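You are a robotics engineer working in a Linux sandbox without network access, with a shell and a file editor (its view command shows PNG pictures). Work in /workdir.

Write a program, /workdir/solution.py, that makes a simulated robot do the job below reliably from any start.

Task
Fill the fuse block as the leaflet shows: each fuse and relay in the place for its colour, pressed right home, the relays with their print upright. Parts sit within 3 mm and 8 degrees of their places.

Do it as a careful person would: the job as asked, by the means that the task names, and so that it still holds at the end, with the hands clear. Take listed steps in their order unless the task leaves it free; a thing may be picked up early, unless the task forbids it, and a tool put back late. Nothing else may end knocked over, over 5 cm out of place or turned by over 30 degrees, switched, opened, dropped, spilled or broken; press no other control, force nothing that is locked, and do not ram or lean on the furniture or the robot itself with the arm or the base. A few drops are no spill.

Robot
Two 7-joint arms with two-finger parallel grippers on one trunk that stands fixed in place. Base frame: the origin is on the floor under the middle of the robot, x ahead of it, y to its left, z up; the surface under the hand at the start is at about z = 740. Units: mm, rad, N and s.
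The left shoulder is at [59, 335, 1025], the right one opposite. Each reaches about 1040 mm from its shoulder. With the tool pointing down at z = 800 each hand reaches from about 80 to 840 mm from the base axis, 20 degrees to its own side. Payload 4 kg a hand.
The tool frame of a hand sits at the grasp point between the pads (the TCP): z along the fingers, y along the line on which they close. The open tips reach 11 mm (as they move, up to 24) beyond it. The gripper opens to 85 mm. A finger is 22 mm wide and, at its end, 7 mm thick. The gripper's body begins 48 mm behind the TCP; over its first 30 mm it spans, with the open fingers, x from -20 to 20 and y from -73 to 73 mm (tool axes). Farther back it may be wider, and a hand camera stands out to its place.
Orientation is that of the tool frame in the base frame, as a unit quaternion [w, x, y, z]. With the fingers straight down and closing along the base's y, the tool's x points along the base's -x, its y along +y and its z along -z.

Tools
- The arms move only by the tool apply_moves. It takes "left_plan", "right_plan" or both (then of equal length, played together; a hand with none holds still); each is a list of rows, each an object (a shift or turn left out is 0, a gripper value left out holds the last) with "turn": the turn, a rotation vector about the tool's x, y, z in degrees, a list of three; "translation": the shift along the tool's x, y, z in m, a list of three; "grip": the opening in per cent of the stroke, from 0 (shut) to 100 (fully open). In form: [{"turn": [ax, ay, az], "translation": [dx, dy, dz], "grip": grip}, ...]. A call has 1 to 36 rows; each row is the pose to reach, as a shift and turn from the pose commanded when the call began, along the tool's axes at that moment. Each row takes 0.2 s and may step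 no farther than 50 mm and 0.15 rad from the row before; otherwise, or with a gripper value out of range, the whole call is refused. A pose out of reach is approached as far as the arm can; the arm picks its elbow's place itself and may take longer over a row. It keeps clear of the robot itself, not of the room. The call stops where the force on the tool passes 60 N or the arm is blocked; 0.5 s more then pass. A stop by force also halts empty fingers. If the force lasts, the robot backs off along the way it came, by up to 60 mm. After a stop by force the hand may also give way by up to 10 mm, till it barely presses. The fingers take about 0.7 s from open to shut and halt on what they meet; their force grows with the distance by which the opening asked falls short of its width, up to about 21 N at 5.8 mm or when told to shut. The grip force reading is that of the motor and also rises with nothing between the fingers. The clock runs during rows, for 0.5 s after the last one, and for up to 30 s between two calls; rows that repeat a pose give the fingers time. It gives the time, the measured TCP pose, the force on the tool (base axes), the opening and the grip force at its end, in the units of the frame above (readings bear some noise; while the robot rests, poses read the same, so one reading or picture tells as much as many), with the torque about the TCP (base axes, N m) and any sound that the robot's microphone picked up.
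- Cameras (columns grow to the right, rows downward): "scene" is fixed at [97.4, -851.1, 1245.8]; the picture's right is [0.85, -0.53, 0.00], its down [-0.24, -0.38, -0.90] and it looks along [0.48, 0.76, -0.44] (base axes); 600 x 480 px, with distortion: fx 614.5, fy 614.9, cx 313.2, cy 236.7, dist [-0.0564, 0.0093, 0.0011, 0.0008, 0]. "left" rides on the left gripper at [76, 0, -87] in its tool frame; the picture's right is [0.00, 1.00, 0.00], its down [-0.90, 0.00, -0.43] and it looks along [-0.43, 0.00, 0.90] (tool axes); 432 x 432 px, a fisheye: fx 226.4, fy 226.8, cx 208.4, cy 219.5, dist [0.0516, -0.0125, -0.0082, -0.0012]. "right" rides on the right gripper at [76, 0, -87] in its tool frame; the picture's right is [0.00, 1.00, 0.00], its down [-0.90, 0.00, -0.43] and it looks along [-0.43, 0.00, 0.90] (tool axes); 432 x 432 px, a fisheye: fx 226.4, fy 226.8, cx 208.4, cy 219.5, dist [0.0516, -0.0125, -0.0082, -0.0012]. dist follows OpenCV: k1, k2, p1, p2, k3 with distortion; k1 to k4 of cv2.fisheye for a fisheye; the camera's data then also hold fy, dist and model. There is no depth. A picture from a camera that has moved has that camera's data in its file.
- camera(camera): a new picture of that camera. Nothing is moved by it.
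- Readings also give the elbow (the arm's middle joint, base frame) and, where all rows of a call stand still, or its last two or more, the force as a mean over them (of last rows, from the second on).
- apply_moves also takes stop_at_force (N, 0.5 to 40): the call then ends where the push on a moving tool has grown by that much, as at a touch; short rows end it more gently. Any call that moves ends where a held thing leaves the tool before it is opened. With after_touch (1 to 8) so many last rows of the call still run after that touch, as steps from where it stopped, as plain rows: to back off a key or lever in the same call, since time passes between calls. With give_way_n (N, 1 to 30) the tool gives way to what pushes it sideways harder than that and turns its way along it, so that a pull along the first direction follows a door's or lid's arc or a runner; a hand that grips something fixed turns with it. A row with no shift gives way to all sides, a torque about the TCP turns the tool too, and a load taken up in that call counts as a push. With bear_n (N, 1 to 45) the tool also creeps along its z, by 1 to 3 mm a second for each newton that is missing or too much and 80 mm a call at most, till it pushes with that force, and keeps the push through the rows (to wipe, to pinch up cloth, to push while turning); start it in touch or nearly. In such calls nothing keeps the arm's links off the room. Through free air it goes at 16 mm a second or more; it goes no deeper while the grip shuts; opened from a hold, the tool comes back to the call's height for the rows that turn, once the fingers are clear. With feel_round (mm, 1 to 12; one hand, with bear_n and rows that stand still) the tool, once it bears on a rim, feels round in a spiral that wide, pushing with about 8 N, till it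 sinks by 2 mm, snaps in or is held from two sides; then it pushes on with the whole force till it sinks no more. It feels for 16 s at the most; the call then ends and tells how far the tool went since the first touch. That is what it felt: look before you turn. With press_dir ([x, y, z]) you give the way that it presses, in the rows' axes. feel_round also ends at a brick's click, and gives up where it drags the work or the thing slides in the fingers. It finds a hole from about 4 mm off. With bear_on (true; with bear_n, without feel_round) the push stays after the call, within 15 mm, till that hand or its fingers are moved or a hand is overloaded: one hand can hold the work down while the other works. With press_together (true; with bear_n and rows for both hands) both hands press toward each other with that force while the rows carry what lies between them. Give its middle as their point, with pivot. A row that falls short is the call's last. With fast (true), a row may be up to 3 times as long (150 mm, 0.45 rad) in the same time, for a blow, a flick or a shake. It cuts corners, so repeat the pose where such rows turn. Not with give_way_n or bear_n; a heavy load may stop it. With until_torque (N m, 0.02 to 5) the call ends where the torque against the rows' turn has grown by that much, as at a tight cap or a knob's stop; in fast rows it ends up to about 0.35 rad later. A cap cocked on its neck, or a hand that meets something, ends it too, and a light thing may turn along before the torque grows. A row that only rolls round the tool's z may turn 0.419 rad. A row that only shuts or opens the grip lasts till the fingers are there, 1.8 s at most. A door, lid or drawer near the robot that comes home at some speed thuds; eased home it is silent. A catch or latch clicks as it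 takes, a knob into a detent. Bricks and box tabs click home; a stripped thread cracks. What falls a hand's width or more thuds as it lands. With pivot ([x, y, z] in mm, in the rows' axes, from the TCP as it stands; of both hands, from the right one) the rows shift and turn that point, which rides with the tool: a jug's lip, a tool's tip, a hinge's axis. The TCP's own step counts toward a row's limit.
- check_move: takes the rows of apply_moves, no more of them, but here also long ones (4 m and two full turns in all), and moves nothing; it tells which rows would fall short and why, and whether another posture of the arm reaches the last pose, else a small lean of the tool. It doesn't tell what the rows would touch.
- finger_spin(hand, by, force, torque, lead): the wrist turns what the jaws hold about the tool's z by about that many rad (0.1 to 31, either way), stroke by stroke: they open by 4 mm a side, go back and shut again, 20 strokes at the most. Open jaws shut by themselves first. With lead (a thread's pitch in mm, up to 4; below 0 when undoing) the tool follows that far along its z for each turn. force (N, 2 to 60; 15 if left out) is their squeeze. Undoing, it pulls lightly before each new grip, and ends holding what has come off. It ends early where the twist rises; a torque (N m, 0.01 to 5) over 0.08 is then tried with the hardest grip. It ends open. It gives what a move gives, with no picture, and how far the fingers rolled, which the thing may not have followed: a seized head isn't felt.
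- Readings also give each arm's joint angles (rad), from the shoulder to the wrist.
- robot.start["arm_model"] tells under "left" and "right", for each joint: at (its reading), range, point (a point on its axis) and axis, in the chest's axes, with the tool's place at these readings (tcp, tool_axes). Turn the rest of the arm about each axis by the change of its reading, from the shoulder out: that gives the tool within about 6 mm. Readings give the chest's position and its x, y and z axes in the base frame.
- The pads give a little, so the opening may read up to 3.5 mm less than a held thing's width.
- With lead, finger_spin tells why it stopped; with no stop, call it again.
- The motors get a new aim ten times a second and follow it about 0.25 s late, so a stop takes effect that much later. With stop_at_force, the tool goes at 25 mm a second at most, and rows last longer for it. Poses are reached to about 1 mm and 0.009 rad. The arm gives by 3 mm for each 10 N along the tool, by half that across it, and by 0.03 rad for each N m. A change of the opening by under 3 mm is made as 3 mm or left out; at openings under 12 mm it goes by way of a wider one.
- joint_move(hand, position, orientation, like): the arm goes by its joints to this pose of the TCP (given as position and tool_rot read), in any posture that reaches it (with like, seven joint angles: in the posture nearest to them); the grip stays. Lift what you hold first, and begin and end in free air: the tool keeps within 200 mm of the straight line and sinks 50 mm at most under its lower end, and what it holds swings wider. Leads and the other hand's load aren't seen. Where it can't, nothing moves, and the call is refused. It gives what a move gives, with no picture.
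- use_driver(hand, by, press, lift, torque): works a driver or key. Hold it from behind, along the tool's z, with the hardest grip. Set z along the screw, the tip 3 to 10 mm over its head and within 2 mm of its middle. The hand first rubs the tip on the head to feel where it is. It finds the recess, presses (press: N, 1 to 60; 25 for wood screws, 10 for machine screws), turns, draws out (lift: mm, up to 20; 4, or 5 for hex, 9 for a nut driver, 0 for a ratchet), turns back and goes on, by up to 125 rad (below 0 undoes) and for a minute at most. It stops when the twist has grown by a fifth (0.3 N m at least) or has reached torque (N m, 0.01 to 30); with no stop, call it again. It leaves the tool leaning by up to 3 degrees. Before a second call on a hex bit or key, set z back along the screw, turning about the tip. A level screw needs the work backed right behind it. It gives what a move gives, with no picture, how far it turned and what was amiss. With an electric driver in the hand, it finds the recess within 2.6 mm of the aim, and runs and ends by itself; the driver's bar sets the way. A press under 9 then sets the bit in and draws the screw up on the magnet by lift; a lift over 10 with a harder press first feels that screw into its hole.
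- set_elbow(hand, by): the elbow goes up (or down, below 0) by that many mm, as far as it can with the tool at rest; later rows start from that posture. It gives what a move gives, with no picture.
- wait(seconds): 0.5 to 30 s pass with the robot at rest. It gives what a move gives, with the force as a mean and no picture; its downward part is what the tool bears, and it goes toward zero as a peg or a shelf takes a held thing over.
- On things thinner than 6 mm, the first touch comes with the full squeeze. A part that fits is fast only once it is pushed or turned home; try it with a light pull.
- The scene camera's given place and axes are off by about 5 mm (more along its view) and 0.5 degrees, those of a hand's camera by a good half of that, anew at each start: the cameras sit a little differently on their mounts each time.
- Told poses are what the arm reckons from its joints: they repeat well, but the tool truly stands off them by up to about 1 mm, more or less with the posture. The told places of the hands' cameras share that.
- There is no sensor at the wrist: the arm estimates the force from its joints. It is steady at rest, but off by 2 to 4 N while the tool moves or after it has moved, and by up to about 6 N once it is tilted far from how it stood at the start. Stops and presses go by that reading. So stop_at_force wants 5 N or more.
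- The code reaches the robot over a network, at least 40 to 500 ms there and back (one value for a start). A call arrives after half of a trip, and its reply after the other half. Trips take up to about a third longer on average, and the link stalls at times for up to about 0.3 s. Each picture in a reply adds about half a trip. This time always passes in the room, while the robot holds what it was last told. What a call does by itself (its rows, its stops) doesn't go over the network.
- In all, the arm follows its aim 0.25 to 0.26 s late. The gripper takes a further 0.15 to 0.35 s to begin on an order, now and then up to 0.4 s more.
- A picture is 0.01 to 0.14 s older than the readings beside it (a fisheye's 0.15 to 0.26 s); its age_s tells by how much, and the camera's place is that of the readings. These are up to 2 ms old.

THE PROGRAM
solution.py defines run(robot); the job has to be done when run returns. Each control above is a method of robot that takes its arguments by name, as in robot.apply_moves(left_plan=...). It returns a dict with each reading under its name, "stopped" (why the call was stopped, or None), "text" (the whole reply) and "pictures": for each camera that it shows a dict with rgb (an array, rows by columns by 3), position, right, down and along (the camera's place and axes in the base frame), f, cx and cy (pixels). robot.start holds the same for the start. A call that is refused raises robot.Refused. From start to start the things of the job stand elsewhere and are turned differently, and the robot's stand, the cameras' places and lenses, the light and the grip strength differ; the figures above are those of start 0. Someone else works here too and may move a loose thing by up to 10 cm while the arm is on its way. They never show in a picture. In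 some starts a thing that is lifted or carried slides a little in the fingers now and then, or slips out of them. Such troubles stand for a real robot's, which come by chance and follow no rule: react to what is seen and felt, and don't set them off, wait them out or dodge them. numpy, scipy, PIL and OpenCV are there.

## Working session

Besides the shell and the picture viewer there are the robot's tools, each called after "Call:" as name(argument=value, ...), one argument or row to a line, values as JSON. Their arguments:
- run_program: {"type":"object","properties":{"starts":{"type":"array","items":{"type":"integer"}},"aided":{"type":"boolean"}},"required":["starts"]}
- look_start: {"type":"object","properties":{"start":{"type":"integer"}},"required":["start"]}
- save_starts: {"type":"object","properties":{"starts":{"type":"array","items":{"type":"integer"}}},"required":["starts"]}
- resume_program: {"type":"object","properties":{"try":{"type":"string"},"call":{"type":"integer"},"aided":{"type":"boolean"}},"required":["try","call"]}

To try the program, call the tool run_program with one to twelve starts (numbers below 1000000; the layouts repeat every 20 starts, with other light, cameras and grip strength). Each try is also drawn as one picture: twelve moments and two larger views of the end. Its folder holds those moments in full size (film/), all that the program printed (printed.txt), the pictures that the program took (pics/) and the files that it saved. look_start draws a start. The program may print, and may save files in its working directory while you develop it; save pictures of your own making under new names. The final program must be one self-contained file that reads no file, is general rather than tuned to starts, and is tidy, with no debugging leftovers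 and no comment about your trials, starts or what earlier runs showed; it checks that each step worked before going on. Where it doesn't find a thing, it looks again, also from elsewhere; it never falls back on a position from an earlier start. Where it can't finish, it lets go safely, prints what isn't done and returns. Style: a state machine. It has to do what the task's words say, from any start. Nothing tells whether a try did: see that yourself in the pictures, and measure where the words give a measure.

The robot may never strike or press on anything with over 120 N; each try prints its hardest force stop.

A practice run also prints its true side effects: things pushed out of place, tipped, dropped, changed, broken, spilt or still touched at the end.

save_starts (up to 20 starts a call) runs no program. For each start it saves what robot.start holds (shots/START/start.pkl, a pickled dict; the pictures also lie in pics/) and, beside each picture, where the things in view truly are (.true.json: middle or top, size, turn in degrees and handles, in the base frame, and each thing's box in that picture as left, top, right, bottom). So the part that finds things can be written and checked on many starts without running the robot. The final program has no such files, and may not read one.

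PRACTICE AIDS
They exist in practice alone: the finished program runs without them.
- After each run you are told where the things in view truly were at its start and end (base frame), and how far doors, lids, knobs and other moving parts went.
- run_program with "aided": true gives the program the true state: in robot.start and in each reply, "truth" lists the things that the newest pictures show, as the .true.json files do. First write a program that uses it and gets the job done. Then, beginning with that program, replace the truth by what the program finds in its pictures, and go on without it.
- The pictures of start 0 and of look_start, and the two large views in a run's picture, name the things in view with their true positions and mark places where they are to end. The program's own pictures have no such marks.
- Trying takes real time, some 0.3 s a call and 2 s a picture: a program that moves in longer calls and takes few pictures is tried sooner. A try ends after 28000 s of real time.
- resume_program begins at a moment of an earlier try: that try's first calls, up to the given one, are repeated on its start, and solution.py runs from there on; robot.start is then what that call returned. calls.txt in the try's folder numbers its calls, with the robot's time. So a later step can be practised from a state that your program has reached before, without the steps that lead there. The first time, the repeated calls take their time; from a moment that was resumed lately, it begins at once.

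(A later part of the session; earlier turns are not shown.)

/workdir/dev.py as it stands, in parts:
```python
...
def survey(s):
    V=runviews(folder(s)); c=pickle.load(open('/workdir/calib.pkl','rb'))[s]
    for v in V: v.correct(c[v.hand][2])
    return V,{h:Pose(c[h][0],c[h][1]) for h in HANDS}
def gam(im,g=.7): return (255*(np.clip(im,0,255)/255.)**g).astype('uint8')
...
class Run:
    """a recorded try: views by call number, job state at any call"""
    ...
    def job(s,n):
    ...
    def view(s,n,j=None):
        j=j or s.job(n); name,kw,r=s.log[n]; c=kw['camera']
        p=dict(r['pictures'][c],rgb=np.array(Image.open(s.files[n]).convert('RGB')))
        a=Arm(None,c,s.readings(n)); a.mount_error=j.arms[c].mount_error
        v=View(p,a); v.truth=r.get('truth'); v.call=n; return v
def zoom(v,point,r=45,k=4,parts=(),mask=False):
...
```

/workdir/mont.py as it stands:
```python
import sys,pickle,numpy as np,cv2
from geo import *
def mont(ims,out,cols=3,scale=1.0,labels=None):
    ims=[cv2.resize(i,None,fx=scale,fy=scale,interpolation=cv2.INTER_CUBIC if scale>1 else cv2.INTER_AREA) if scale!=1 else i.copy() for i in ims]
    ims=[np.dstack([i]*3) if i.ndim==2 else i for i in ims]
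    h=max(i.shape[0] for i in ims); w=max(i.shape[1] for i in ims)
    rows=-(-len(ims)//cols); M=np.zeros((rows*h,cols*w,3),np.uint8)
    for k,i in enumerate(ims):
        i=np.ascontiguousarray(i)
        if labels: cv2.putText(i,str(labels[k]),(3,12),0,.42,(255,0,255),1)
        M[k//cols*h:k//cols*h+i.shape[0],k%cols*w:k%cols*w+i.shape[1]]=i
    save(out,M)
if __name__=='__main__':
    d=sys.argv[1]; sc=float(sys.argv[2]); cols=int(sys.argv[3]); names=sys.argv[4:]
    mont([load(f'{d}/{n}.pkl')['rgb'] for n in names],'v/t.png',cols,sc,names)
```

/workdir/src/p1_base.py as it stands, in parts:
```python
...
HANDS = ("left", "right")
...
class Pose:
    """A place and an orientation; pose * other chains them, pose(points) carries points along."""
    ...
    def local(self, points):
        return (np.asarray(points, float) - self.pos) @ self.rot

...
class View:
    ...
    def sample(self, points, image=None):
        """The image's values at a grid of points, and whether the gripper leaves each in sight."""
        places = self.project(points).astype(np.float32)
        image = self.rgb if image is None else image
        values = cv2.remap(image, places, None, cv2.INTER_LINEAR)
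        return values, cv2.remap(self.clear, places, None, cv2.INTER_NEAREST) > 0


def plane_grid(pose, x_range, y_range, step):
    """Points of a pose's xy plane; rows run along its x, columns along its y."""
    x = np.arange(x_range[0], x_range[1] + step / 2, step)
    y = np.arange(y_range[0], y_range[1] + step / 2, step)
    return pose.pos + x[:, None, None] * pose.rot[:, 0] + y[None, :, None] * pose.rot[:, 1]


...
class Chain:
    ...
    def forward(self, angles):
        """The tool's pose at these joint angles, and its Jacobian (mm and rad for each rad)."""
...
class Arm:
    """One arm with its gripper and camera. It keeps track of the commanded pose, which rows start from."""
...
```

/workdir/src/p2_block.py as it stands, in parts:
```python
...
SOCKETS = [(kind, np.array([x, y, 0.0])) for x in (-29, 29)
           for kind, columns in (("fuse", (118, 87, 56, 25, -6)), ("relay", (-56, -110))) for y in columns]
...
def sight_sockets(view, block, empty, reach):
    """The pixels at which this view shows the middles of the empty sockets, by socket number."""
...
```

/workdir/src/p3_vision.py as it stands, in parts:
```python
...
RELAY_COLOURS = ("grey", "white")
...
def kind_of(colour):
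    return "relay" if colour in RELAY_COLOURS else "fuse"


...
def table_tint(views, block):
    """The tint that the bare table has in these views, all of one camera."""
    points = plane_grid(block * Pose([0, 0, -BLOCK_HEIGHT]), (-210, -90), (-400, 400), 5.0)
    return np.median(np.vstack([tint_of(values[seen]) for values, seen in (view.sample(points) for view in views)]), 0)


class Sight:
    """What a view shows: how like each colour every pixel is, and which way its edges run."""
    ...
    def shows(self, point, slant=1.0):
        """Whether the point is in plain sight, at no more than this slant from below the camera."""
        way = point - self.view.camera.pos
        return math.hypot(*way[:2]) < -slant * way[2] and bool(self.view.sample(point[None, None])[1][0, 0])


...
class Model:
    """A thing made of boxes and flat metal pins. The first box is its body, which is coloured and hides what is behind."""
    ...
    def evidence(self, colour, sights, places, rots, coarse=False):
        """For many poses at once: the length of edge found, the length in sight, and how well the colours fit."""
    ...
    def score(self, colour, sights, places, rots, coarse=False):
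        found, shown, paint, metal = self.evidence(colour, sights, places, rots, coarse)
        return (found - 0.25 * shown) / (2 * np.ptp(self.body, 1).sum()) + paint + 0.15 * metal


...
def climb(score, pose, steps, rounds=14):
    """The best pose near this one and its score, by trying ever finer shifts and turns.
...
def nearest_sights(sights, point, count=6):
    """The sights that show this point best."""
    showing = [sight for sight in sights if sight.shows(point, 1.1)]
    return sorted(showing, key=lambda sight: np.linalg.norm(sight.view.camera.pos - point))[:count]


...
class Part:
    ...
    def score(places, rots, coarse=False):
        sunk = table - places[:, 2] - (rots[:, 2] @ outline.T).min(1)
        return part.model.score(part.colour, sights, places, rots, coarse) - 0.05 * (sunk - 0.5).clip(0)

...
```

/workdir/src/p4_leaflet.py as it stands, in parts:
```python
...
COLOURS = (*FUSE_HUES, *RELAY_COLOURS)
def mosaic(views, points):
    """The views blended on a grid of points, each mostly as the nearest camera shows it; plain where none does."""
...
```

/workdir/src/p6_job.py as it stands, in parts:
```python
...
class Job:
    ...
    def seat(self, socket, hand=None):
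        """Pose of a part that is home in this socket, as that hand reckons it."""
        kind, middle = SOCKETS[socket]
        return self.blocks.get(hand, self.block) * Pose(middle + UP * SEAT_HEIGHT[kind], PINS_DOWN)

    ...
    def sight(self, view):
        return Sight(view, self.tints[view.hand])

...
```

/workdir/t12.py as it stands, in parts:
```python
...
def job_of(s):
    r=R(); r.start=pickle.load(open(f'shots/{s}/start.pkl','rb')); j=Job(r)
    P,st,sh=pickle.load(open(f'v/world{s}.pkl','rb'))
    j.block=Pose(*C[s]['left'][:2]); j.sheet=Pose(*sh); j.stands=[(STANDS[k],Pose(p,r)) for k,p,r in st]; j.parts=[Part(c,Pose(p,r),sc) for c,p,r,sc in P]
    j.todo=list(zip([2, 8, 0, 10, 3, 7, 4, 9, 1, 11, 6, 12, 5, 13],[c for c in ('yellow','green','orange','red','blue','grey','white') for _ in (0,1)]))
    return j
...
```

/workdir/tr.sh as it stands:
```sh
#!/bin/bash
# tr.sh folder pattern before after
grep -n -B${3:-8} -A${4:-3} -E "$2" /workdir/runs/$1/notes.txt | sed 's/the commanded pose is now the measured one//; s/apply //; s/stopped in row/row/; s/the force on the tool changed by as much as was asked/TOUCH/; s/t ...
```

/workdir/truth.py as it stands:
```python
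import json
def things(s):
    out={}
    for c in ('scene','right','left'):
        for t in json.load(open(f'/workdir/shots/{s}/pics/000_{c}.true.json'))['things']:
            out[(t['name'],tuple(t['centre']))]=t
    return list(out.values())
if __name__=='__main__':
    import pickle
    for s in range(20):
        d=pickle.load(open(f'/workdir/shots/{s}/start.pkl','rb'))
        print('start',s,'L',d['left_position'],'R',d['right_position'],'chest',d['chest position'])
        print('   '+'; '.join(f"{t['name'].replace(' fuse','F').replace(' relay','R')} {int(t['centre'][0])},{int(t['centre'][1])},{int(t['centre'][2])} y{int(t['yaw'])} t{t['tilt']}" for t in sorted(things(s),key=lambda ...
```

```bash
cd /workdir && export OMP_NUM_THREADS=1 OPENBLAS_NUM_THREADS=1
cat > t26.py <<'E'
from dev import *
# colour margins at approach, and seated checks at verify
def paints(part,sights,pose):
    cols=[c for c in COLOURS if kind_of(c)==part.kind]
    return {c:float(part.model.evidence(c,sights,pose.pos[None],pose.rot[None])[2,0]) for c in cols}
ims=[];labs=[];fk=[]
for f in sorted(glob.glob(f'/workdir/runs/{sys.argv[1]}_*')):
    R=Run(f); out=[];out2=[]
    rd=dict(R.log[0][2]); arms={h:Arm(None,h,rd) for h in HANDS}
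    for name,kw,r in R.log[1::7]:
        if name!='camera' and 'refused' not in r:
            rd.update(r); fk+=[a.chain.forward(a.angles)[0].pos-a.pose.pos for a in arms.values()]
    for k,(name,n,snap) in enumerate(R.states):
        if name=='pick':
            j=R.job(n+1); cams=[m for m in range(n-3,n+1) if R.log[m][0]=='camera']
            S=[j.sight(R.view(m,j)) for m in cams]; p=paints(j.part,S,j.part.pose); c=j.part.colour
            out.append(f"{c[:3]} {p[c]:.2f}/{max(v for o,v in p.items() if o!=c):.2f}")
        if name=='verify' and n+1<len(R.log):
            j=R.job(n+1); v=R.view(n+1,j); S=[j.sight(v)]; c=j.part.colour; seat=j.seat(j.socket,v.hand)
            p=paints(j.part,S,seat); m=Model([j.part.model.body])
            pose,sc=climb(lambda a,b:m.score(c,S,a,b),seat,np.eye(6)[:2],6)
            e=[n2 for n2 in range(14) if n2 not in j.filled and n2!=j.socket and SOCKETS[n2][0]==j.part.kind and S[0].shows(j.seat(n2).pos)]
            se=max([climb(lambda a,b:m.score(c,S,a,b),j.seat(n2,v.hand),np.eye(6)[:2],6)[1] for n2 in e],default=-9)
            out2.append(f"{c[:3]} {p[c]:.2f}/{max(v for o,v in p.items() if o!=c):.2f} s{sc:.2f} e{se:.2f}")
            ims.append(zoom(v,seat.pos,60,2,[(m,pose)])); labs.append(f'{f[-2:]} {c} {sc:.2f}')
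    print(f[-7:],'|'.join(out)); print('   ','|'.join(out2))
mont(ims[::3],'v/t.png',6,1,labs[::3]); print(np.abs(fk).max(0),np.std(fk,0))
E
python3 t26.py 014
```

```text
_start0 gre 0.84/0.12|gre 0.86/0.08|gre 0.64/0.36|gre 0.86/0.09|whi 0.97/0.02|whi 0.89/0.02|whi 0.89/0.06|yel 0.94/0.00|yel 1.00/0.00|gre 0.58/0.00|gre 1.00/0.00
    gre 0.79/0.00 s1.55 e1.43|gre 0.79/0.00 s1.65 e1.26|whi 0.76/0.00 s1.71 e-9.00|whi 0.16/0.00 s0.98 e-9.00|yel 1.00/0.00 s1.78 e0.63|yel 1.00/0.00 s1.67 e0.21|gre 0.70/0.00 s1.23 e0.51
start19 gre 0.89/0.01|gre 1.00/0.00|gre 0.89/0.00|whi 0.85/0.00|whi 0.89/0.03|yel 0.97/0.00|yel 0.69/0.00|gre 0.65/0.00|gre 0.90/0.00|ora 1.00/0.00
    gre 0.77/0.00 s1.57 e1.29|gre 0.83/0.00 s1.61 e1.25|whi 0.15/0.00 s1.07 e0.50|whi 0.59/0.03 s1.35 e-9.00|yel 1.00/0.00 s1.71 e0.22|yel 1.00/0.00 s1.67 e0.49|gre 0.72/0.00 s1.22 e0.53|gre 0.72/0.00 s1.26 e0.22
_start2 gre 0.66/0.30|gre 0.91/0.12|whi 0.89/0.05|whi 0.84/0.09|whi 0.94/0.04|yel 0.96/0.00|yel 0.91/0.00|gre 0.60/0.00|gre 0.87/0.00|ora 1.00/0.00|ora 1.00/0.00
    gre 0.79/0.00 s1.53 e1.42|gre 1.00/0.00 s1.73 e1.79|whi 0.18/0.00 s0.92 e-9.00|whi 0.60/0.01 s1.41 e-9.00|yel 1.00/0.00 s1.72 e0.48|yel 1.00/0.00 s1.79 e0.24|gre 0.68/0.00 s1.10 e0.47|gre 0.70/0.00 s1.23 e0.26|ora 0.86/0.00 s1.68 e0.41
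_start3 gre 0.89/0.07|gre 0.91/0.11|whi 0.89/0.00|whi 0.89/0.02|whi 0.90/0.07|yel 0.93/0.00|yel 0.91/0.00|gre 0.55/0.00|gre 0.89/0.00|ora 1.00/0.00
    gre 1.00/0.00 s1.68 e0.95|gre 1.00/0.00 s1.62 e1.83|whi 0.58/0.00 s1.54 e-9.00|whi 0.14/0.00 s0.94 e-9.00|yel 1.00/0.00 s1.67 e0.48|yel 1.00/0.00 s1.79 e0.25|gre 0.69/0.00 s1.17 e0.48|gre 0.71/0.00 s1.25 e0.26|ora 0.86/0.00 s1.57 e0.47
_start4 gre 0.64/0.30|gre 0.87/0.09|gre 0.95/0.06|gre 0.84/0.10|whi 0.82/0.03|whi 0.89/0.02|whi 0.89/0.00|whi 0.89/0.02|yel 0.90/0.00|yel 0.98/0.00|gre 0.94/0.00|gre 0.95/0.00
    gre 0.81/0.00 s1.48 e1.32|gre 0.80/0.00 s1.57 e1.19|whi 0.58/0.07 s1.40 e0.51|whi 0.76/0.00 s1.69 e-9.00|yel 1.00/0.00 s1.78 e0.55|yel 1.00/0.00 s1.67 e0.21|gre 0.70/0.00 s1.15 e0.42
_start6 gre 0.71/0.26|gre 0.69/0.40|gre 0.70/0.25|whi 0.87/0.12|whi 0.53/0.05|yel 0.95/0.00|yel 0.84/0.00|gre 0.90/0.00|gre 0.93/0.00
    gre 0.65/0.00 s1.22 e1.26|gre 0.86/0.00 s1.65 e1.88|whi 0.26/0.00 s1.03 e-9.00|whi 0.31/0.01 s1.06 e-9.00|yel 0.99/0.00 s1.80 e0.56|yel 0.99/0.00 s1.81 e0.22|gre 0.75/0.00 s1.25 e0.41
_start7 gre 0.95/0.02|gre 0.96/0.02|whi 0.71/0.16|whi 0.70/0.06|yel 0.97/0.00|yel 0.77/0.00|yel 0.96/0.00|gre 0.93/0.00|gre 1.00/0.00
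    gre 0.56/0.00 s1.16 e1.04|gre 0.79/0.00 s1.56 e1.85|whi 0.27/0.00 s0.93 e-9.00|whi 0.51/0.05 s1.20 e-9.00|yel 0.99/0.00 s1.85 e0.24|yel 1.00/0.00 s1.65 e0.50|gre 0.70/0.00 s1.15 e0.53|gre 0.72/0.00 s1.26 e0.25
_start8 gre 0.97/0.04|gre 0.90/0.04|gre 0.72/0.29|gre 0.90/0.03|whi 0.87/0.01|whi 0.89/0.03|whi 0.89/0.03|yel 0.99/0.00|yel 1.00/0.00|yel 1.00/0.00|gre 0.59/0.00|gre 0.98/0.00|ora 1.00/0.00
    gre 0.81/0.00 s1.58 e1.22|gre 0.85/0.00 s1.69 e1.35|whi 0.44/0.01 s1.33 e0.52|whi 0.59/0.00 s1.49 e-9.00|yel 1.00/0.00 s1.77 e0.48|yel 1.00/0.00 s1.68 e0.25|gre 0.70/0.00 s1.23 e0.45|gre 0.69/0.00 s1.16 e0.23
[1.28 1.49 1.12] [0.45 0.42 0.34]
```

View /workdir/v/t.png

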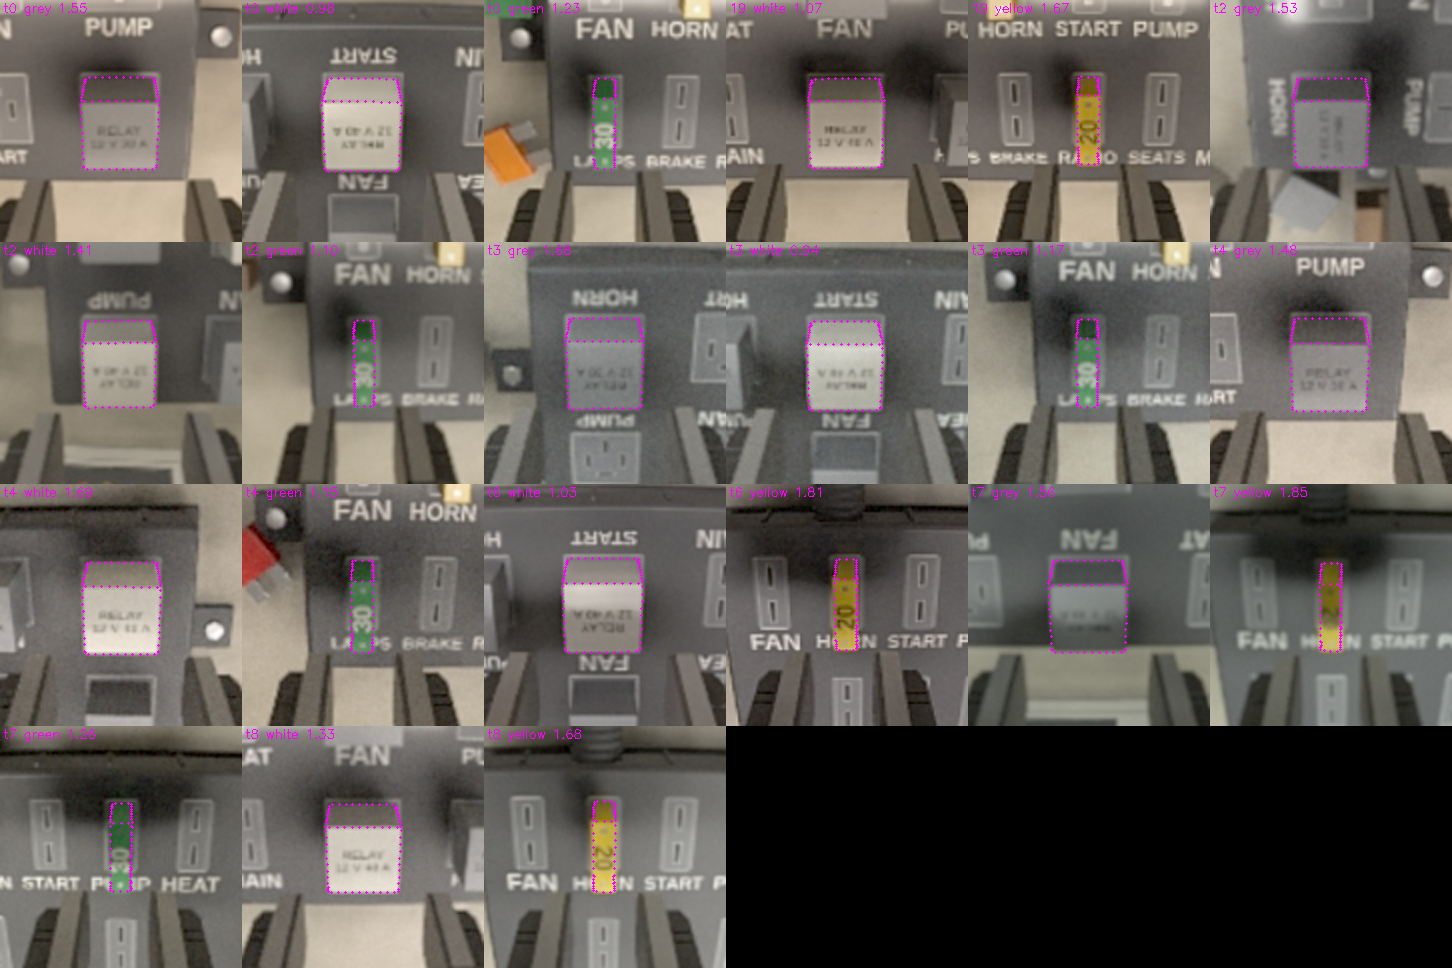

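```bash
cd /workdir && export OMP_NUM_THREADS=1 OPENBLAS_NUM_THREADS=1; cat t10.py; cat > t27.py <<'E'
from dev import *
from t12 import job_of
def top_value(part,sights):
    up=int(np.argmax(np.abs(part.pose.rot[2]))); pts=part.model.inside.copy(); pts[:,up]=np.sign(part.pose.rot[2,up])*part.size[up]/2
    vals=[]
    for s in sights:
        v,seen=s.view.sample(part.pose(pts)[None],s.balanced.astype(np.float32))
        if seen.all(): vals.append(np.median(v[0].mean(-1)))
    return np.array(vals)
for s in range(20):
    V,B=survey(s); j=job_of(s); tint={h:table_tint([v for v in V if v.hand==h][-16:-12],B[h]) for h in HANDS}
    S=[Sight(v,tint[v.hand]) for v in V[8:20]]; out=[]
    for p in sorted(j.parts,key=lambda p:p.colour):
        if p.kind=='relay':
            see=nearest_sights(S,p.pose.pos)
            if not see: continue
            t=top_value(p,see); pa=[p.model.evidence(c,see,p.pose.pos[None],p.pose.rot[None])[2,0] for c in RELAY_COLOURS]
            out.append(f'{p.colour[0]} {np.median(t):.2f} ({t.min():.2f}-{t.max():.2f}) {pa[0]:.2f}/{pa[1]:.2f}')
    print(s,' | '.join(out),flush=True)
E
python3 t27.py
```

```text
from dev import *
from t7 import sights_of,area_of,trueparts
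for s in map(int,sys.argv[1:]):
    S,B=sights_of(s); V=[x.view for x in S]; S=S[6:20]+S[22:]; A,W=area_of(B); t1=time.time()
    st=find_stands(S,A); t2=time.time()
    P=find_parts(S,A,W,{c:2 for c in COLOURS},740); t3=time.time()
    sh=find_leaflet(V[:8],B['right'])
    T=[t for t in things(s) if t['name'].split()[1] in('fuse','relay')]
    bad=[(p.colour,p.pose.pos,p.score) for p in P if min(np.linalg.norm(p.pose.pos-t['centre']) for t in T if t['name'].startswith(p.colour))>10]
    print(s,len(st),len(P),round(t3-t2),'min score',round(min(p.score for p in P),2),bad,flush=True)
    pickle.dump(([(p.colour,p.pose.pos,p.pose.rot,p.score) for p in P],[(STANDS.index(m),p.pos,p.rot) for m,p in st],(sh.pos,sh.rot)),open(f'v/world{s}.pkl','wb'))
0 g 1.02 (0.98-1.10) 0.76/0.13 | g 1.05 (1.01-1.14) 0.62/0.19 | w 1.48 (1.43-1.58) 0.02/0.73 | w 1.65 (1.59-1.81) 0.05/0.66
1 g 1.03 (0.92-1.12) 0.73/0.16 | g 1.16 (1.03-1.19) 0.44/0.33 | w 1.66 (1.43-1.70) 0.02/0.72 | w 1.72 (1.65-1.84) 0.02/0.71
2 g 0.95 (0.94-0.99) 0.74/0.01 | g 1.09 (0.97-1.15) 0.73/0.24 | w 1.60 (1.47-1.74) 0.07/0.75 | w 1.56 (1.48-1.59) 0.01/0.70
3 g 1.05 (0.93-1.17) 0.64/0.22 | g 1.04 (0.98-1.12) 0.68/0.13 | w 1.68 (1.50-1.72) 0.05/0.80 | w 1.56 (1.50-1.68) 0.01/0.63
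4 g 1.03 (0.93-1.12) 0.74/0.23 | g 0.98 (0.95-1.01) 0.70/0.04 | w 1.55 (1.42-1.64) 0.02/0.66 | w 1.70 (1.60-1.75) 0.04/0.70
5 g 1.06 (0.94-1.13) 0.72/0.13 | g 1.00 (0.89-1.23) 0.69/0.21 | w 1.62 (1.36-1.66) 0.04/0.74 | w 1.62 (1.53-1.66) 0.01/0.64
6 g 1.02 (0.93-1.09) 0.85/0.12 | g 1.00 (0.88-1.08) 0.70/0.07 | w 1.55 (1.31-1.63) 0.06/0.68 | w 1.64 (1.50-1.72) 0.05/0.69
7 g 0.95 (0.83-1.04) 0.82/0.02 | g 0.52 (0.45-0.59) 0.92/0.00 | w 1.47 (1.39-1.55) 0.04/0.68 | w 1.78 (1.64-1.95) 0.02/0.67
8 g 0.99 (0.98-1.07) 0.71/0.07 | g 0.98 (0.95-1.10) 0.80/0.09 | w 1.49 (1.38-1.65) 0.01/0.73 | w 1.51 (1.32-1.56) 0.03/0.75
9 g 1.00 (0.77-1.06) 0.77/0.03 | g 0.99 (0.78-1.24) 0.67/0.20 | w 1.50 (1.42-1.60) 0.02/0.71 | w 1.53 (1.43-1.60) 0.02/0.60
10 g 1.04 (0.98-1.15) 0.65/0.16 | g 0.97 (0.94-1.11) 0.70/0.06 | w 1.40 (1.36-1.51) 0.03/0.68 | w 1.57 (1.52-1.62) 0.06/0.72
11 g 1.08 (1.01-1.11) 0.69/0.23 | g 1.00 (0.96-1.09) 0.76/0.06 | w 1.72 (1.63-1.86) 0.02/0.73 | w 1.54 (1.31-1.66) 0.09/0.73
12 g 0.98 (0.97-1.09) 0.76/0.04 | g 1.02 (0.89-1.10) 0.80/0.12 | w 1.66 (1.56-1.74) 0.01/0.75 | w 1.74 (1.70-1.85) 0.07/0.72
13 g 1.03 (0.77-1.11) 0.82/0.08 | g 1.07 (0.99-1.12) 0.64/0.12 | w 1.84 (1.67-1.95) 0.03/0.74 | w 1.52 (1.43-1.58) 0.06/0.65
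14 g 0.99 (0.95-1.12) 0.84/0.10 | g 1.07 (0.99-1.12) 0.57/0.21 | w 1.55 (1.49-1.61) 0.03/0.73 | w 1.49 (1.45-1.54) 0.04/0.67
15 g 0.98 (0.86-1.07) 0.88/0.05 | g 1.13 (0.97-1.17) 0.50/0.28 | w 1.58 (1.45-1.63) 0.04/0.71 | w 1.70 (1.63-1.76) 0.00/0.74
16 g 1.00 (0.97-1.04) 0.87/0.04 | g 1.01 (0.97-1.08) 0.85/0.08 | w 1.69 (1.57-1.83) 0.00/0.83 | w 1.50 (1.44-1.60) 0.05/0.70
17 g 1.06 (0.96-1.12) 0.69/0.22 | g 1.05 (0.92-1.12) 0.75/0.15 | w 1.73 (1.64-1.99) 0.09/0.74 | w 1.75 (1.66-1.81) 0.02/0.79
18 g 1.03 (0.98-1.06) 0.76/0.06 | g 1.04 (0.95-1.10) 0.65/0.15 | w 1.66 (1.45-1.72) 0.04/0.66 | w 1.59 (1.47-1.69) 0.01/0.69
19 g 0.94 (0.88-1.06) 0.76/0.06 | g 1.00 (0.99-1.13) 0.68/0.15 | w 1.59 (1.56-1.79) 0.03/0.77 | w 1.74 (1.49-1.93) 0.01/0.67
```

```bash
cd /workdir && export OMP_NUM_THREADS=1 OPENBLAS_NUM_THREADS=1; cat > t28.py <<'E'
from dev import *
from t12 import job_of
def top_value(part,sights):
    up=int(np.argmax(np.abs(part.pose.rot[2]))); pts=part.model.inside.copy(); pts[:,up]=np.sign(part.pose.rot[2,up])*part.size[up]/2
    vals=[]
    for s in sights:
        v,seen=s.view.sample(part.pose(pts)[None],s.balanced.astype(np.float32))
        if seen.all(): vals.append(np.median(v[0].mean(-1)))
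    return np.array(vals)
j=job_of(7); print([(p.colour,j.block.local(p.pose.pos).round(),round(p.score,2)) for p in j.parts if p.kind=='relay'])
for f in sorted(glob.glob(f'/workdir/runs/{sys.argv[1]}_*')):
    R=Run(f); out=[];out2=[]
    for k,(name,n,snap) in enumerate(R.states):
        if name in('pick','drag'):
            j=R.job(n+1); cams=[m for m in range(n-3,n+1) if R.log[m][0]=='camera']
            if j.part.kind=='relay':
                S=[j.sight(R.view(m,j)) for m in cams]; out.append(f"{j.part.colour[0]} {top_value(j.part,S)}")
        if name=='verify' and n+1<len(R.log):
            j=R.job(n+1); v=R.view(n+1,j); S=[j.sight(v)]; c=j.part.colour; seat=j.seat(j.socket,v.hand); m=Model([j.part.model.body])
            def frac(a,b):
                e=m.evidence(c,S,a,b); return e[0]/(e[1]+10)
            sc=climb(frac,seat,np.eye(6)[:2],6)[1]
            e=[n2 for n2 in range(14) if n2 not in j.filled and n2!=j.socket and SOCKETS[n2][0]==j.part.kind and S[0].shows(j.seat(n2).pos)]
            se=max([climb(frac,j.seat(n2,v.hand),np.eye(6)[:2],6)[1] for n2 in e],default=-9)
            em=sight_sockets(v,j.blocks[v.hand],[j.socket]+e,4)
            out2.append(f"{c[:3]} {sc:.2f} e{se:.2f} {int(j.socket in em)} {len(em)}/{len(e)}")
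    print(f[-7:],'|'.join(out)); print('   ','|'.join(out2))
E
python3 t28.py 014
```

```text
[('grey', array([-149., -329.,  -20.]), 1.62), ('white', array([-148., -159.,  -20.]), 1.37), ('white', array([ -13., -295.,  -20.]), 1.24), ('grey', array([-238., -429.,   -4.]), 1.11)]
_start0 g [1.02 0.89]|g [1.03 0.83]|g [1.24 1.18]|g [1.12 0.99]|g [1.04 0.82]|w [1.53 1.36]|w [1.53 1.33]|w [1.78 1.76]|w [1.71 1.55]
    gre 0.94 e0.99 0 1/3|gre 1.01 e0.46 0 2/2|whi 1.11 e-9.00 0 0/0|whi 0.98 e-9.00 0 0/0|yel 0.86 e0.75 0 6/9|yel 0.84 e0.41 0 4/5|gre 0.65 e0.63 0 4/7
start19 g [0.95 0.76]|g [0.92 0.84]|g [0.93 0.73]|w [1.41 1.52]|w [1.49 1.34]
    gre 0.96 e0.97 0 1/3|gre 0.92 e0.44 0 1/1|whi 1.05 e0.63 0 0/1|whi 0.93 e-9.00 0 0/0|yel 0.88 e0.43 0 3/5|yel 0.84 e0.64 0 5/8|gre 0.62 e0.65 0 5/7|gre 0.66 e0.43 0 2/4
_start2 g [1.12 0.73]|g [1.07 0.95]|g [0.99 1.03]|w [1.57 1.38]|w [1.35 1.19]|w [1.59 1.62]
    gre 0.91 e0.86 0 2/3|gre 0.91 e1.01 0 1/2|whi 0.92 e-9.00 0 0/0|whi 0.96 e-9.00 0 0/0|yel 0.80 e0.62 0 3/9|yel 0.86 e0.44 0 4/5|gre 0.58 e0.60 0 4/7|gre 0.65 e0.46 0 2/4|ora 0.87 e0.55 0 2/5
_start3 g [0.93 0.96]|g [1.   0.85]|w [1.41 1.46]|w [1.54 1.31]|w [1.62 1.66]|w [1.7  1.63]
    gre 0.86 e0.29 0 2/2|gre 0.81 e1.06 0 1/2|whi 1.09 e-9.00 0 0/0|whi 0.96 e-9.00 0 0/0|yel 0.84 e0.62 0 5/9|yel 0.87 e0.44 0 3/6|gre 0.61 e0.63 0 4/7|gre 0.65 e0.45 0 2/4|ora 0.88 e0.63 0 2/5
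_start4 g [1.17 1.13]|g [1.13 0.94]|g [1.05 0.75]|g [1.02 0.85]|g [0.88 0.77]|g [1.08 0.77]|w [1.63 1.31]|w [1.56 1.25]|w [1.69 1.46]|w [1.54 1.24]
    gre 0.85 e0.98 0 1/3|gre 0.92 e0.41 0 2/2|whi 0.99 e0.63 0 0/1|whi 1.07 e-9.00 0 0/0|yel 0.85 e0.69 0 4/9|yel 0.84 e0.40 0 4/5|gre 0.64 e0.61 0 5/7
_start6 g [1.13 0.63]|g [1.12 1.07]|g [1.16 0.59]|w [1.72 1.4 ]|w [1.67 1.04]|w [1.64 0.96]
    gre 0.74 e0.91 0 1/3|gre 0.96 e1.11 0 0/2|whi 0.93 e-9.00 0 0/0|whi 0.90 e-9.00 0 0/0|yel 0.88 e0.68 0 3/9|yel 0.89 e0.42 0 4/5|gre 0.63 e0.58 0 5/7
_start7 g [0.88 0.51]|g [0.95 0.43]|w [1.36 0.93]|w [1.59 1.38]|w [1.38 1.01]
    gre 0.78 e0.32 0 2/2|gre 0.94 e1.07 0 0/2|whi 0.84 e-9.00 0 0/0|whi 0.87 e-9.00 0 0/0|yel 0.90 e0.43 0 3/6|yel 0.82 e0.63 0 2/8|gre 0.65 e0.65 0 4/7|gre 0.65 e0.45 0 2/4
_start8 g [0.92 0.87]|g [1.04 0.82]|g [1.11 1.  ]|g [1.11 0.96]|g [1.03 0.82]|w [1.82 1.31]|w [1.64 1.37]|w [1.47 1.27]
    gre 0.94 e0.92 0 1/3|gre 0.99 e0.55 0 2/2|whi 1.02 e0.64 0 0/1|whi 1.05 e-9.00 0 0/0|yel 0.84 e0.65 0 3/9|yel 0.85 e0.44 0 4/5|gre 0.71 e0.63 0 4/7|gre 0.66 e0.44 0 2/4
```

```bash
cd /workdir && export OMP_NUM_THREADS=1 OPENBLAS_NUM_THREADS=1; cat > t29.py <<'E'
from dev import *
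ims=[]
for f in ('014_start7','014_start0','014_start19','014_start6'):
    R=Run(f); k=[i for i,s in enumerate(R.states) if s[0]=='survey'][0]; a,b=R.states[k][1],R.states[k+1][1]; j=R.job(b+1)
    V=[R.view(n,j) for n in range(a,b+1) if R.log[n][0]=='camera']
    G=plane_grid(j.block*Pose([0,0,-34]),(-320,420),(-760,800),2.0)
    im=gam(mosaic(V,G)).copy(); f2=lambda p:(int((p[1]+760)/2),int((p[0]+320)/2))
    cv2.rectangle(im,f2((-236,-490)),f2((230,610)),(255,0,255),1)
    for v in V: cv2.circle(im,f2(j.block.local(v.camera.pos)),3,(0,255,255),-1)
    ims.append(np.ascontiguousarray(im[::-1,::-1])); print(f,len(V),[(p.colour,round(p.score,2)) for p in j.parts if p.score<1.2])
mont(ims,'v/t.png',2,1,['7','0','19','6'])
E
python3 t29.py
```

```text
014_start7 25 [('white', np.float64(1.2)), ('red', np.float64(0.94))]
014_start0 25 [('grey', np.float64(1.14))]
014_start19 25 [('red', np.float64(1.14))]
014_start6 25 []
```

View /workdir/v/t.png

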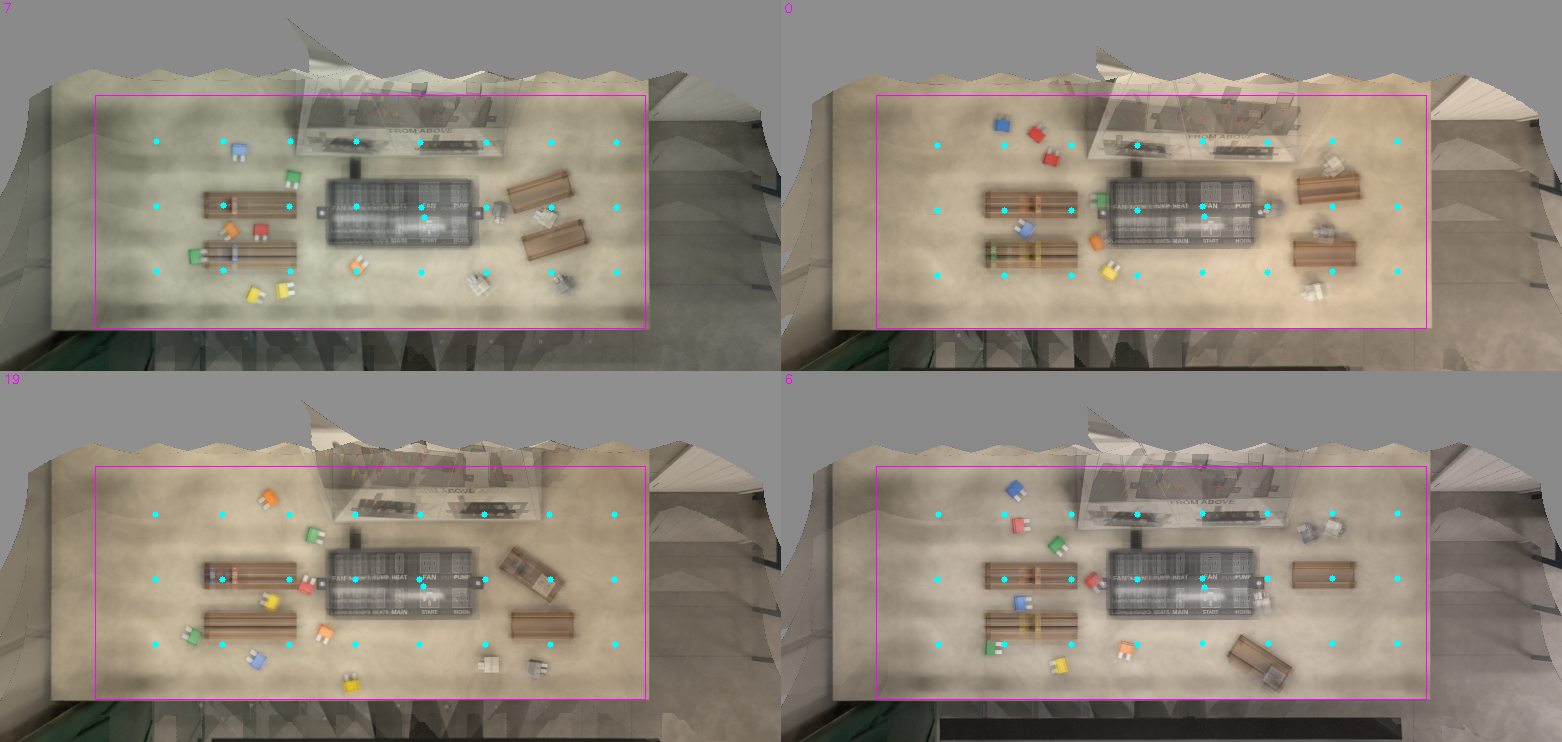

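```bash
cd /workdir && export OMP_NUM_THREADS=1 OPENBLAS_NUM_THREADS=1; cat > t30.py <<'E'
from dev import *
import collections
C=collections.Counter()
for f in sorted(sum([glob.glob(f'/workdir/runs/{a}_*') for a in sys.argv[1:]],[])):
    R=Run(f)
    for n,(name,kw,r) in enumerate(R.log):
        if 'feel_round' in kw:
            h='left' if 'left_plan' in kw else 'right'; went=[v for k,v in r.items() if 'went' in k]
            C[(r['stopped'] or '').split('):')[-1][:200],r.get('heard')]+=1
            if 'snap' not in r.get('heard','') : print(f[-8:],n,went,r['time']-R.log[n-1][2]['time'],r[h+'_contact_force'],r['stopped'])
for k,v in C.items(): print(v,k)
print(went)
E
python3 t30.py 012 013 014; grep -h -B1 -A1 "feel_round\|went since" runs/014_start3/notes.txt | grep went | sed 's/.*the right tool went/R/; s/.*the left tool went/L/' | cut -c1-120
```

```text
2_start9 122 [[-1.7, 1.8, -0.5]] 14.0 [-0.2, -0.7, -1.2] stopped in row 3 (left hand): it sank and bears again, or is held from two sides; the commanded pose is now the measured one
_start19 186 [[0.5, -0.5, -3.4]] 17.69999999999999 [-6.6, 10.4, 10.5] None
4_start7 122 [[8.2, 14.1, 0.0]] 8.199999999999989 [-1.6, 0.9, 10.0] None
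72 (' it sank and bears again, or is held from two sides; the commanded pose is now the measured one', 'snap')
1 (' it sank and bears again, or is held from two sides; the commanded pose is now the measured one', None)
2 ('', None)
[[0.2, 0.2, -9.2]]
L since the first touch=[-0.2, 0.3, -10.1] heard=snap
L since the first touch=[-0.2, 0.0, -10.0] heard=snap
R since the first touch=[-4.1, -1.9, -10.9] heard=snap
L since the first touch=[-0.9, 0.7, -10.5] heard=snap
R since the first touch=[-3.1, -1.9, -12.8] heard=snap
R since the first touch=[-3.3, -2.9, -12.9] heard=snap
L since the first touch=[-0.1, 0.0, -10.0] heard=snap
R since the first touch=[-2.9, -2.9, -13.1] heard=snap
R since the first touch=[-2.7, -1.0, -12.9] heard=snap
```

```bash
cd /workdir && ./tr.sh 012_start9 '\[122\]' 6 14 260; echo; ./tr.sh 014_start19 '\[186\]' 8 8 260; echo;  ./tr.sh 014_start7 '\[122\]' 8 16 260
```

```text
127-   [116] r 10 t 206.2 p [499.2, -360.0, 899.5] F [1.1, -0.3, 0.8] op 38.1 q [-0.03, 0.47, 0.06, 1.76, -0.04, 0.92, -1.46] 
128-   [117] l 3 t 207.4 p [488.1, 51.0, 900.5] F [1.7, 2.8, -4.1] op 8.8 q [-0.2, 1.1, -0.18, 1.88, -1.43, 1.39, 1.38] 
129-   [118] joint l 0 t 214.1 p [653.3, 117.5, 900.2] F [-0.4, -1.0, -0.8] op 8.8 q [0.35, 0.85, 0.01, 1.02, 0.01, 1.23, -0.35] 
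130-   [119] l 3 t 215.3 p [654.2, 117.1, 845.4] F [-0.2, -0.8, -1.4] op 8.8 q [0.35, 0.9, 0.01, 1.09, 0.01, 1.1, -0.35] 
131-   [120] camera left
132-   [121] l 5 t 217.6 p [658.9, 118.1, 823.0] F [-1.8, -0.2, -1.2] op 8.8 q [0.29, 1.43, -0.02, 0.04, -0.08, 1.98, -0.32] 
133:   [122] l 3 bear_n t 231.6 p [653.4, 119.6, 813.3] F [-0.2, -0.7, -1.2] op 8.8 q [0.28, 1.32, -0.04, 0.32, -0.08, 1.81, -0.28] row 3 (left hand): it sank and bears again, or is held from two sides;  the left tool went since the first touch=[-1.7, 1.8, -0.
134-   [123] l 1 t 233.0 p [653.4, 119.6, 812.5] F [0.5, -0.2, -1.2] op 17.6 q [0.28, 1.32, -0.04, 0.32, -0.08, 1.8, -0.28] 
135-   [124] l 4 t 234.4 p [652.7, 118.9, 868.4] F [-1.3, -0.4, 0.1] op 17.6 q [0.28, 1.33, -0.04, 0.13, -0.09, 1.99, -0.3] 
136-   [125] camera left
137-press t234.4 n125 yellow s8 at [444.2  99.7 745.9] pins [ 7.  7. -1.] sc 2.62
138-   [126] l 6 t 236.5 p [657.1, 117.4, 843.5] F [0.7, 0.2, -1.1] op 0.0 q [0.34, 0.95, 0.01, 1.0, -0.01, 1.19, -0.34] 
139-   [127] l 7 stop_at_force t 238.2 p [658.2, 116.3, 830.5] F [-1.1, 0.6, 0.8] op 0.0 q [0.34, 0.96, 0.01, 1.01, -0.01, 1.16, -0.34] row 6 (left hand): TOUCH; 
140-   [128] l 3 bear_n t 239.4 p [659.4, 114.1, 829.4] F [-4.2, -0.6, 21.8] op 0.0 q [0.34, 0.97, 0.0, 1.01, -0.01, 1.15, -0.34] 
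141-   [129] l 4 t 240.8 p [657.2, 117.4, 873.1] F [0.3, -1.4, -0.9] op 0.0 q [0.34, 0.92, 0.01, 0.97, -0.01, 1.25, -0.34] 
142-   [130] l 2 t 241.8 p [657.7, 116.1, 889.6] F [1.2, -0.6, -0.6] op 0.0 q [0.35, 0.91, 0.01, 0.93, -0.01, 1.3, -0.34] 
143-choose t241.8 n130 
144-approach t241.8 n130 yellow s2 at [445.5 255.6 744.9] pins [ 2. 10. -0.] sc 1.97 pass left cost 1.3 op 41.0 h 81
145-   [131] l 2 t 242.8 p [658.2, 116.1, 899.9] F [0.5, -1.4, -1.0] op 0.0 q [0.35, 0.9, 0.01, 0.91, -0.01, 1.33, -0.34] 
146-   [132] joint l 0 t 247.6 p [437.5, 207.1, 900.6] F [1.1, 0.9, -0.1] op 0.0 q [0.34, 0.38, 0.03, 1.9, -0.02, 0.86, -1.71] 
147-   [133] l 3 t 248.7 p [437.9, 207.1, 822.9] F [-1.2, -0.8, -0.4] op 41.3 q [0.34, 0.53, 0.04, 1.98, -0.03, 0.63, -1.7] 

209-insert t353.3 n178 grey s12 at [387.9  79.5 764.7] pins [  0.  -0. -10.] sc 1.76 held [-0.3  0.  19.3] [-0.  0. 57.]
210-   [179] r 11 t 357.0 p [398.4, -330.7, 898.9] F [0.4, 1.9, -0.4] op 44.8 q [0.02, 0.28, 0.03, 2.07, -0.01, 0.79, -1.55] 
211-   [180] l 3 t 358.3 p [388.7, 98.5, 900.4] F [1.9, -1.4, -1.2] op 28.0 q [-0.25, 1.11, -0.02, 2.15, -1.33, 1.52, 1.68] 
212-   [181] REFUSED joint_move it found no way there; nothing moved
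213-   [182] l 28 t 364.9 p [557.1, 23.4, 900.9] F [0.3, 1.2, -1.7] op 28.0 q [0.51, 0.78, -0.09, 1.18, 0.06, 1.2, 2.55] 
214-   [183] l 3 t 366.2 p [557.2, 24.3, 848.8] F [0.2, 0.0, -0.9] op 28.0 q [0.5, 0.83, -0.09, 1.25, 0.08, 1.07, 2.54] 
215-   [184] camera left
216-   [185] l 3 t 367.7 p [557.2, 24.0, 822.4] F [0.9, 1.4, 0.3] op 28.0 q [0.51, 0.86, -0.07, 1.27, 0.06, 1.01, 2.55] 
217:   [186] l 3 bear_n t 385.4 p [558.7, 23.4, 810.8] F [-6.6, 10.4, 10.5] op 28.0 q [0.5, 0.9, -0.1, 1.25, 0.1, 1.02, 2.52]  the left tool went since the first touch=[0.5, -0.5, -3.4]
218-   [187] l 1 t 387.1 p [558.6, 23.6, 810.7] F [0.1, 0.8, 0.3] op 36.8 q [0.5, 0.89, -0.1, 1.25, 0.1, 1.02, 2.52] 
219-   [188] l 4 t 388.6 p [561.7, 17.0, 862.8] F [0.6, 0.0, -0.5] op 36.8 q [0.5, 0.83, -0.12, 1.2, 0.1, 1.12, 2.52] 
220-   [189] l 2 t 389.6 p [556.8, 24.1, 877.4] F [0.6, 2.3, 0.8] op 36.8 q [0.48, 0.8, -0.13, 1.22, 0.1, 1.13, 2.52] 
221-press t389.6 n189 grey s12 at [387.9  79.5 764.7] pins [  0.  -0. -10.] sc 1.76
222-   [190] l 2 t 390.7 p [556.6, 24.1, 899.9] F [-0.1, 0.1, -1.0] op 36.8 q [0.48, 0.78, -0.13, 1.19, 0.1, 1.19, 2.53] 
223-   [191] joint l 0 t 400.4 p [557.7, 23.5, 900.4] F [0.3, 1.1, -2.3] op 36.8 q [0.55, 0.77, 0.01, 1.18, -0.01, 1.19, -0.54] 
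224-   [192] l 3 t 401.7 p [557.4, 23.8, 848.0] F [1.1, 1.4, -0.1] op 0.0 q [0.55, 0.83, 0.01, 1.25, -0.01, 1.06, -0.55] 
225-   [193] l 7 stop_at_force t 403.9 p [557.5, 23.7, 828.0] F [0.6, 1.4, 0.1] op 0.0 q [0.55, 0.85, 0.01, 1.27, -0.01, 1.02, -0.55] row 7 (left hand): TOUCH; 

126-insert t200.8 n114 grey s6 at [ 430.1 -298.1  754.2] pins [ 8.  6. -0.] sc 1.77 held [-0.3  0.  18.8] [-0. -0. 57.]
127-   [115] r 11 t 204.3 p [448.3, -380.1, 899.1] F [1.2, 0.5, -0.6] op 36.7 q [-0.05, 0.38, 0.11, 1.92, -0.05, 0.85, -1.39] 
128-   [116] l 3 t 205.4 p [439.1, 49.1, 899.8] F [-0.1, -3.0, 0.0] op 28.1 q [-0.24, 1.13, -0.23, 2.02, -1.42, 1.37, 1.53] 
129-   [117] REFUSED joint_move it found no way there; nothing moved
130-   [118] l 28 t 211.8 p [549.6, -80.5, 900.6] F [-1.1, 1.0, -0.9] op 28.1 q [0.68, 0.92, -0.04, 0.89, 0.04, 1.34, 2.44] 
131-   [119] l 3 t 212.9 p [550.2, -79.8, 848.0] F [-1.9, 0.6, 0.5] op 28.1 q [0.67, 0.96, -0.05, 0.97, 0.04, 1.22, 2.43] 
132-   [120] camera left
133-   [121] l 3 t 214.3 p [549.6, -79.7, 821.7] F [-1.3, 0.0, 0.9] op 28.1 q [0.67, 0.99, -0.06, 1.0, 0.05, 1.16, 2.42] 
134:   [122] l 3 bear_n t 222.5 p [558.3, -65.8, 819.1] F [-1.6, 0.9, 10.0] op 28.1 q [0.64, 0.98, -0.07, 1.02, 0.06, 1.14, 2.43]  the left tool went since the first touch=[8.2, 14.1, 0.0]
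135-   [123] l 3 t 223.7 p [555.2, -67.4, 857.6] F [-1.2, 0.6, -1.2] op 28.1 q [0.64, 0.94, -0.08, 0.98, 0.07, 1.23, 2.43] 
136-   [124] l 2 t 224.6 p [550.3, -78.6, 866.6] F [-1.7, 0.5, 0.2] op 28.1 q [0.66, 0.94, -0.08, 0.94, 0.07, 1.26, 2.41] 
137-show t224.6 n124 grey s6 at [ 430.1 -298.1  754.2] pins [ 8.  6. -0.] sc 1.77 held [-0.3  0.  18.8] [-0. -0. 57.]
138-   [125] l 2 t 225.6 p [550.4, -79.5, 899.9] F [-0.1, 0.0, -0.1] op 28.1 q [0.66, 0.92, -0.09, 0.89, 0.07, 1.34, 2.41] 
139-   [126] joint l 0 t 233.6 p [439.9, 49.0, 899.7] F [-1.2, -4.9, 0.8] op 28.1 q [-0.1, 1.1, -0.04, 2.02, -1.48, 1.54, 1.55] 
140-   [127] l 3 t 234.7 p [439.6, 49.0, 849.7] F [-1.7, -3.7, 1.9] op 28.1 q [-0.09, 1.23, -0.02, 1.96, -1.48, 1.54, 1.62] 
141-   [128] r 12 t 237.7 p [439.0, 30.7, 910.2] F [-1.1, -1.3, 1.1] op 44.9 q [0.77, 0.62, 0.02, 1.44, -0.01, 1.09, -2.32] 
142-inspect t237.7 n128 grey s6 at [ 430.1 -298.1  754.2] pins [ 8.  6. -0.] sc 1.77 held [-0.3  0.  18.8] [-0. -0. 57.]
143-   [129] camera right
144-   [130] r 3 t 239.1 p [439.8, -9.9, 885.8] F [0.7, 1.2, 0.6] op 44.9 q [0.71, 0.6, 0.03, 1.57, -0.02, 0.97, -2.26] 
145-   [131] camera right
146-roll 0 0.20348916227007152
147-insert t239.1 n131 grey s6 at [ 430.1 -298.1  754.2] pins [ 8.  6. -0.] sc 1.77 held [-5.1  0.  19.1] [-1. -0. 57.]
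148-   [132] r 11 t 242.7 p [448.2, -380.5, 899.0] F [1.1, -0.3, 1.1] op 44.9 q [-0.05, 0.38, 0.11, 1.92, -0.05, 0.85, -1.39] 
149-   [133] l 3 t 243.9 p [439.8, 49.3, 900.8] F [-0.7, -2.8, -0.1] op 28.1 q [-0.1, 1.1, -0.03, 2.02, -1.48, 1.54, 1.55] 
150-   [134] REFUSED joint_move it found no way there; nothing moved
```

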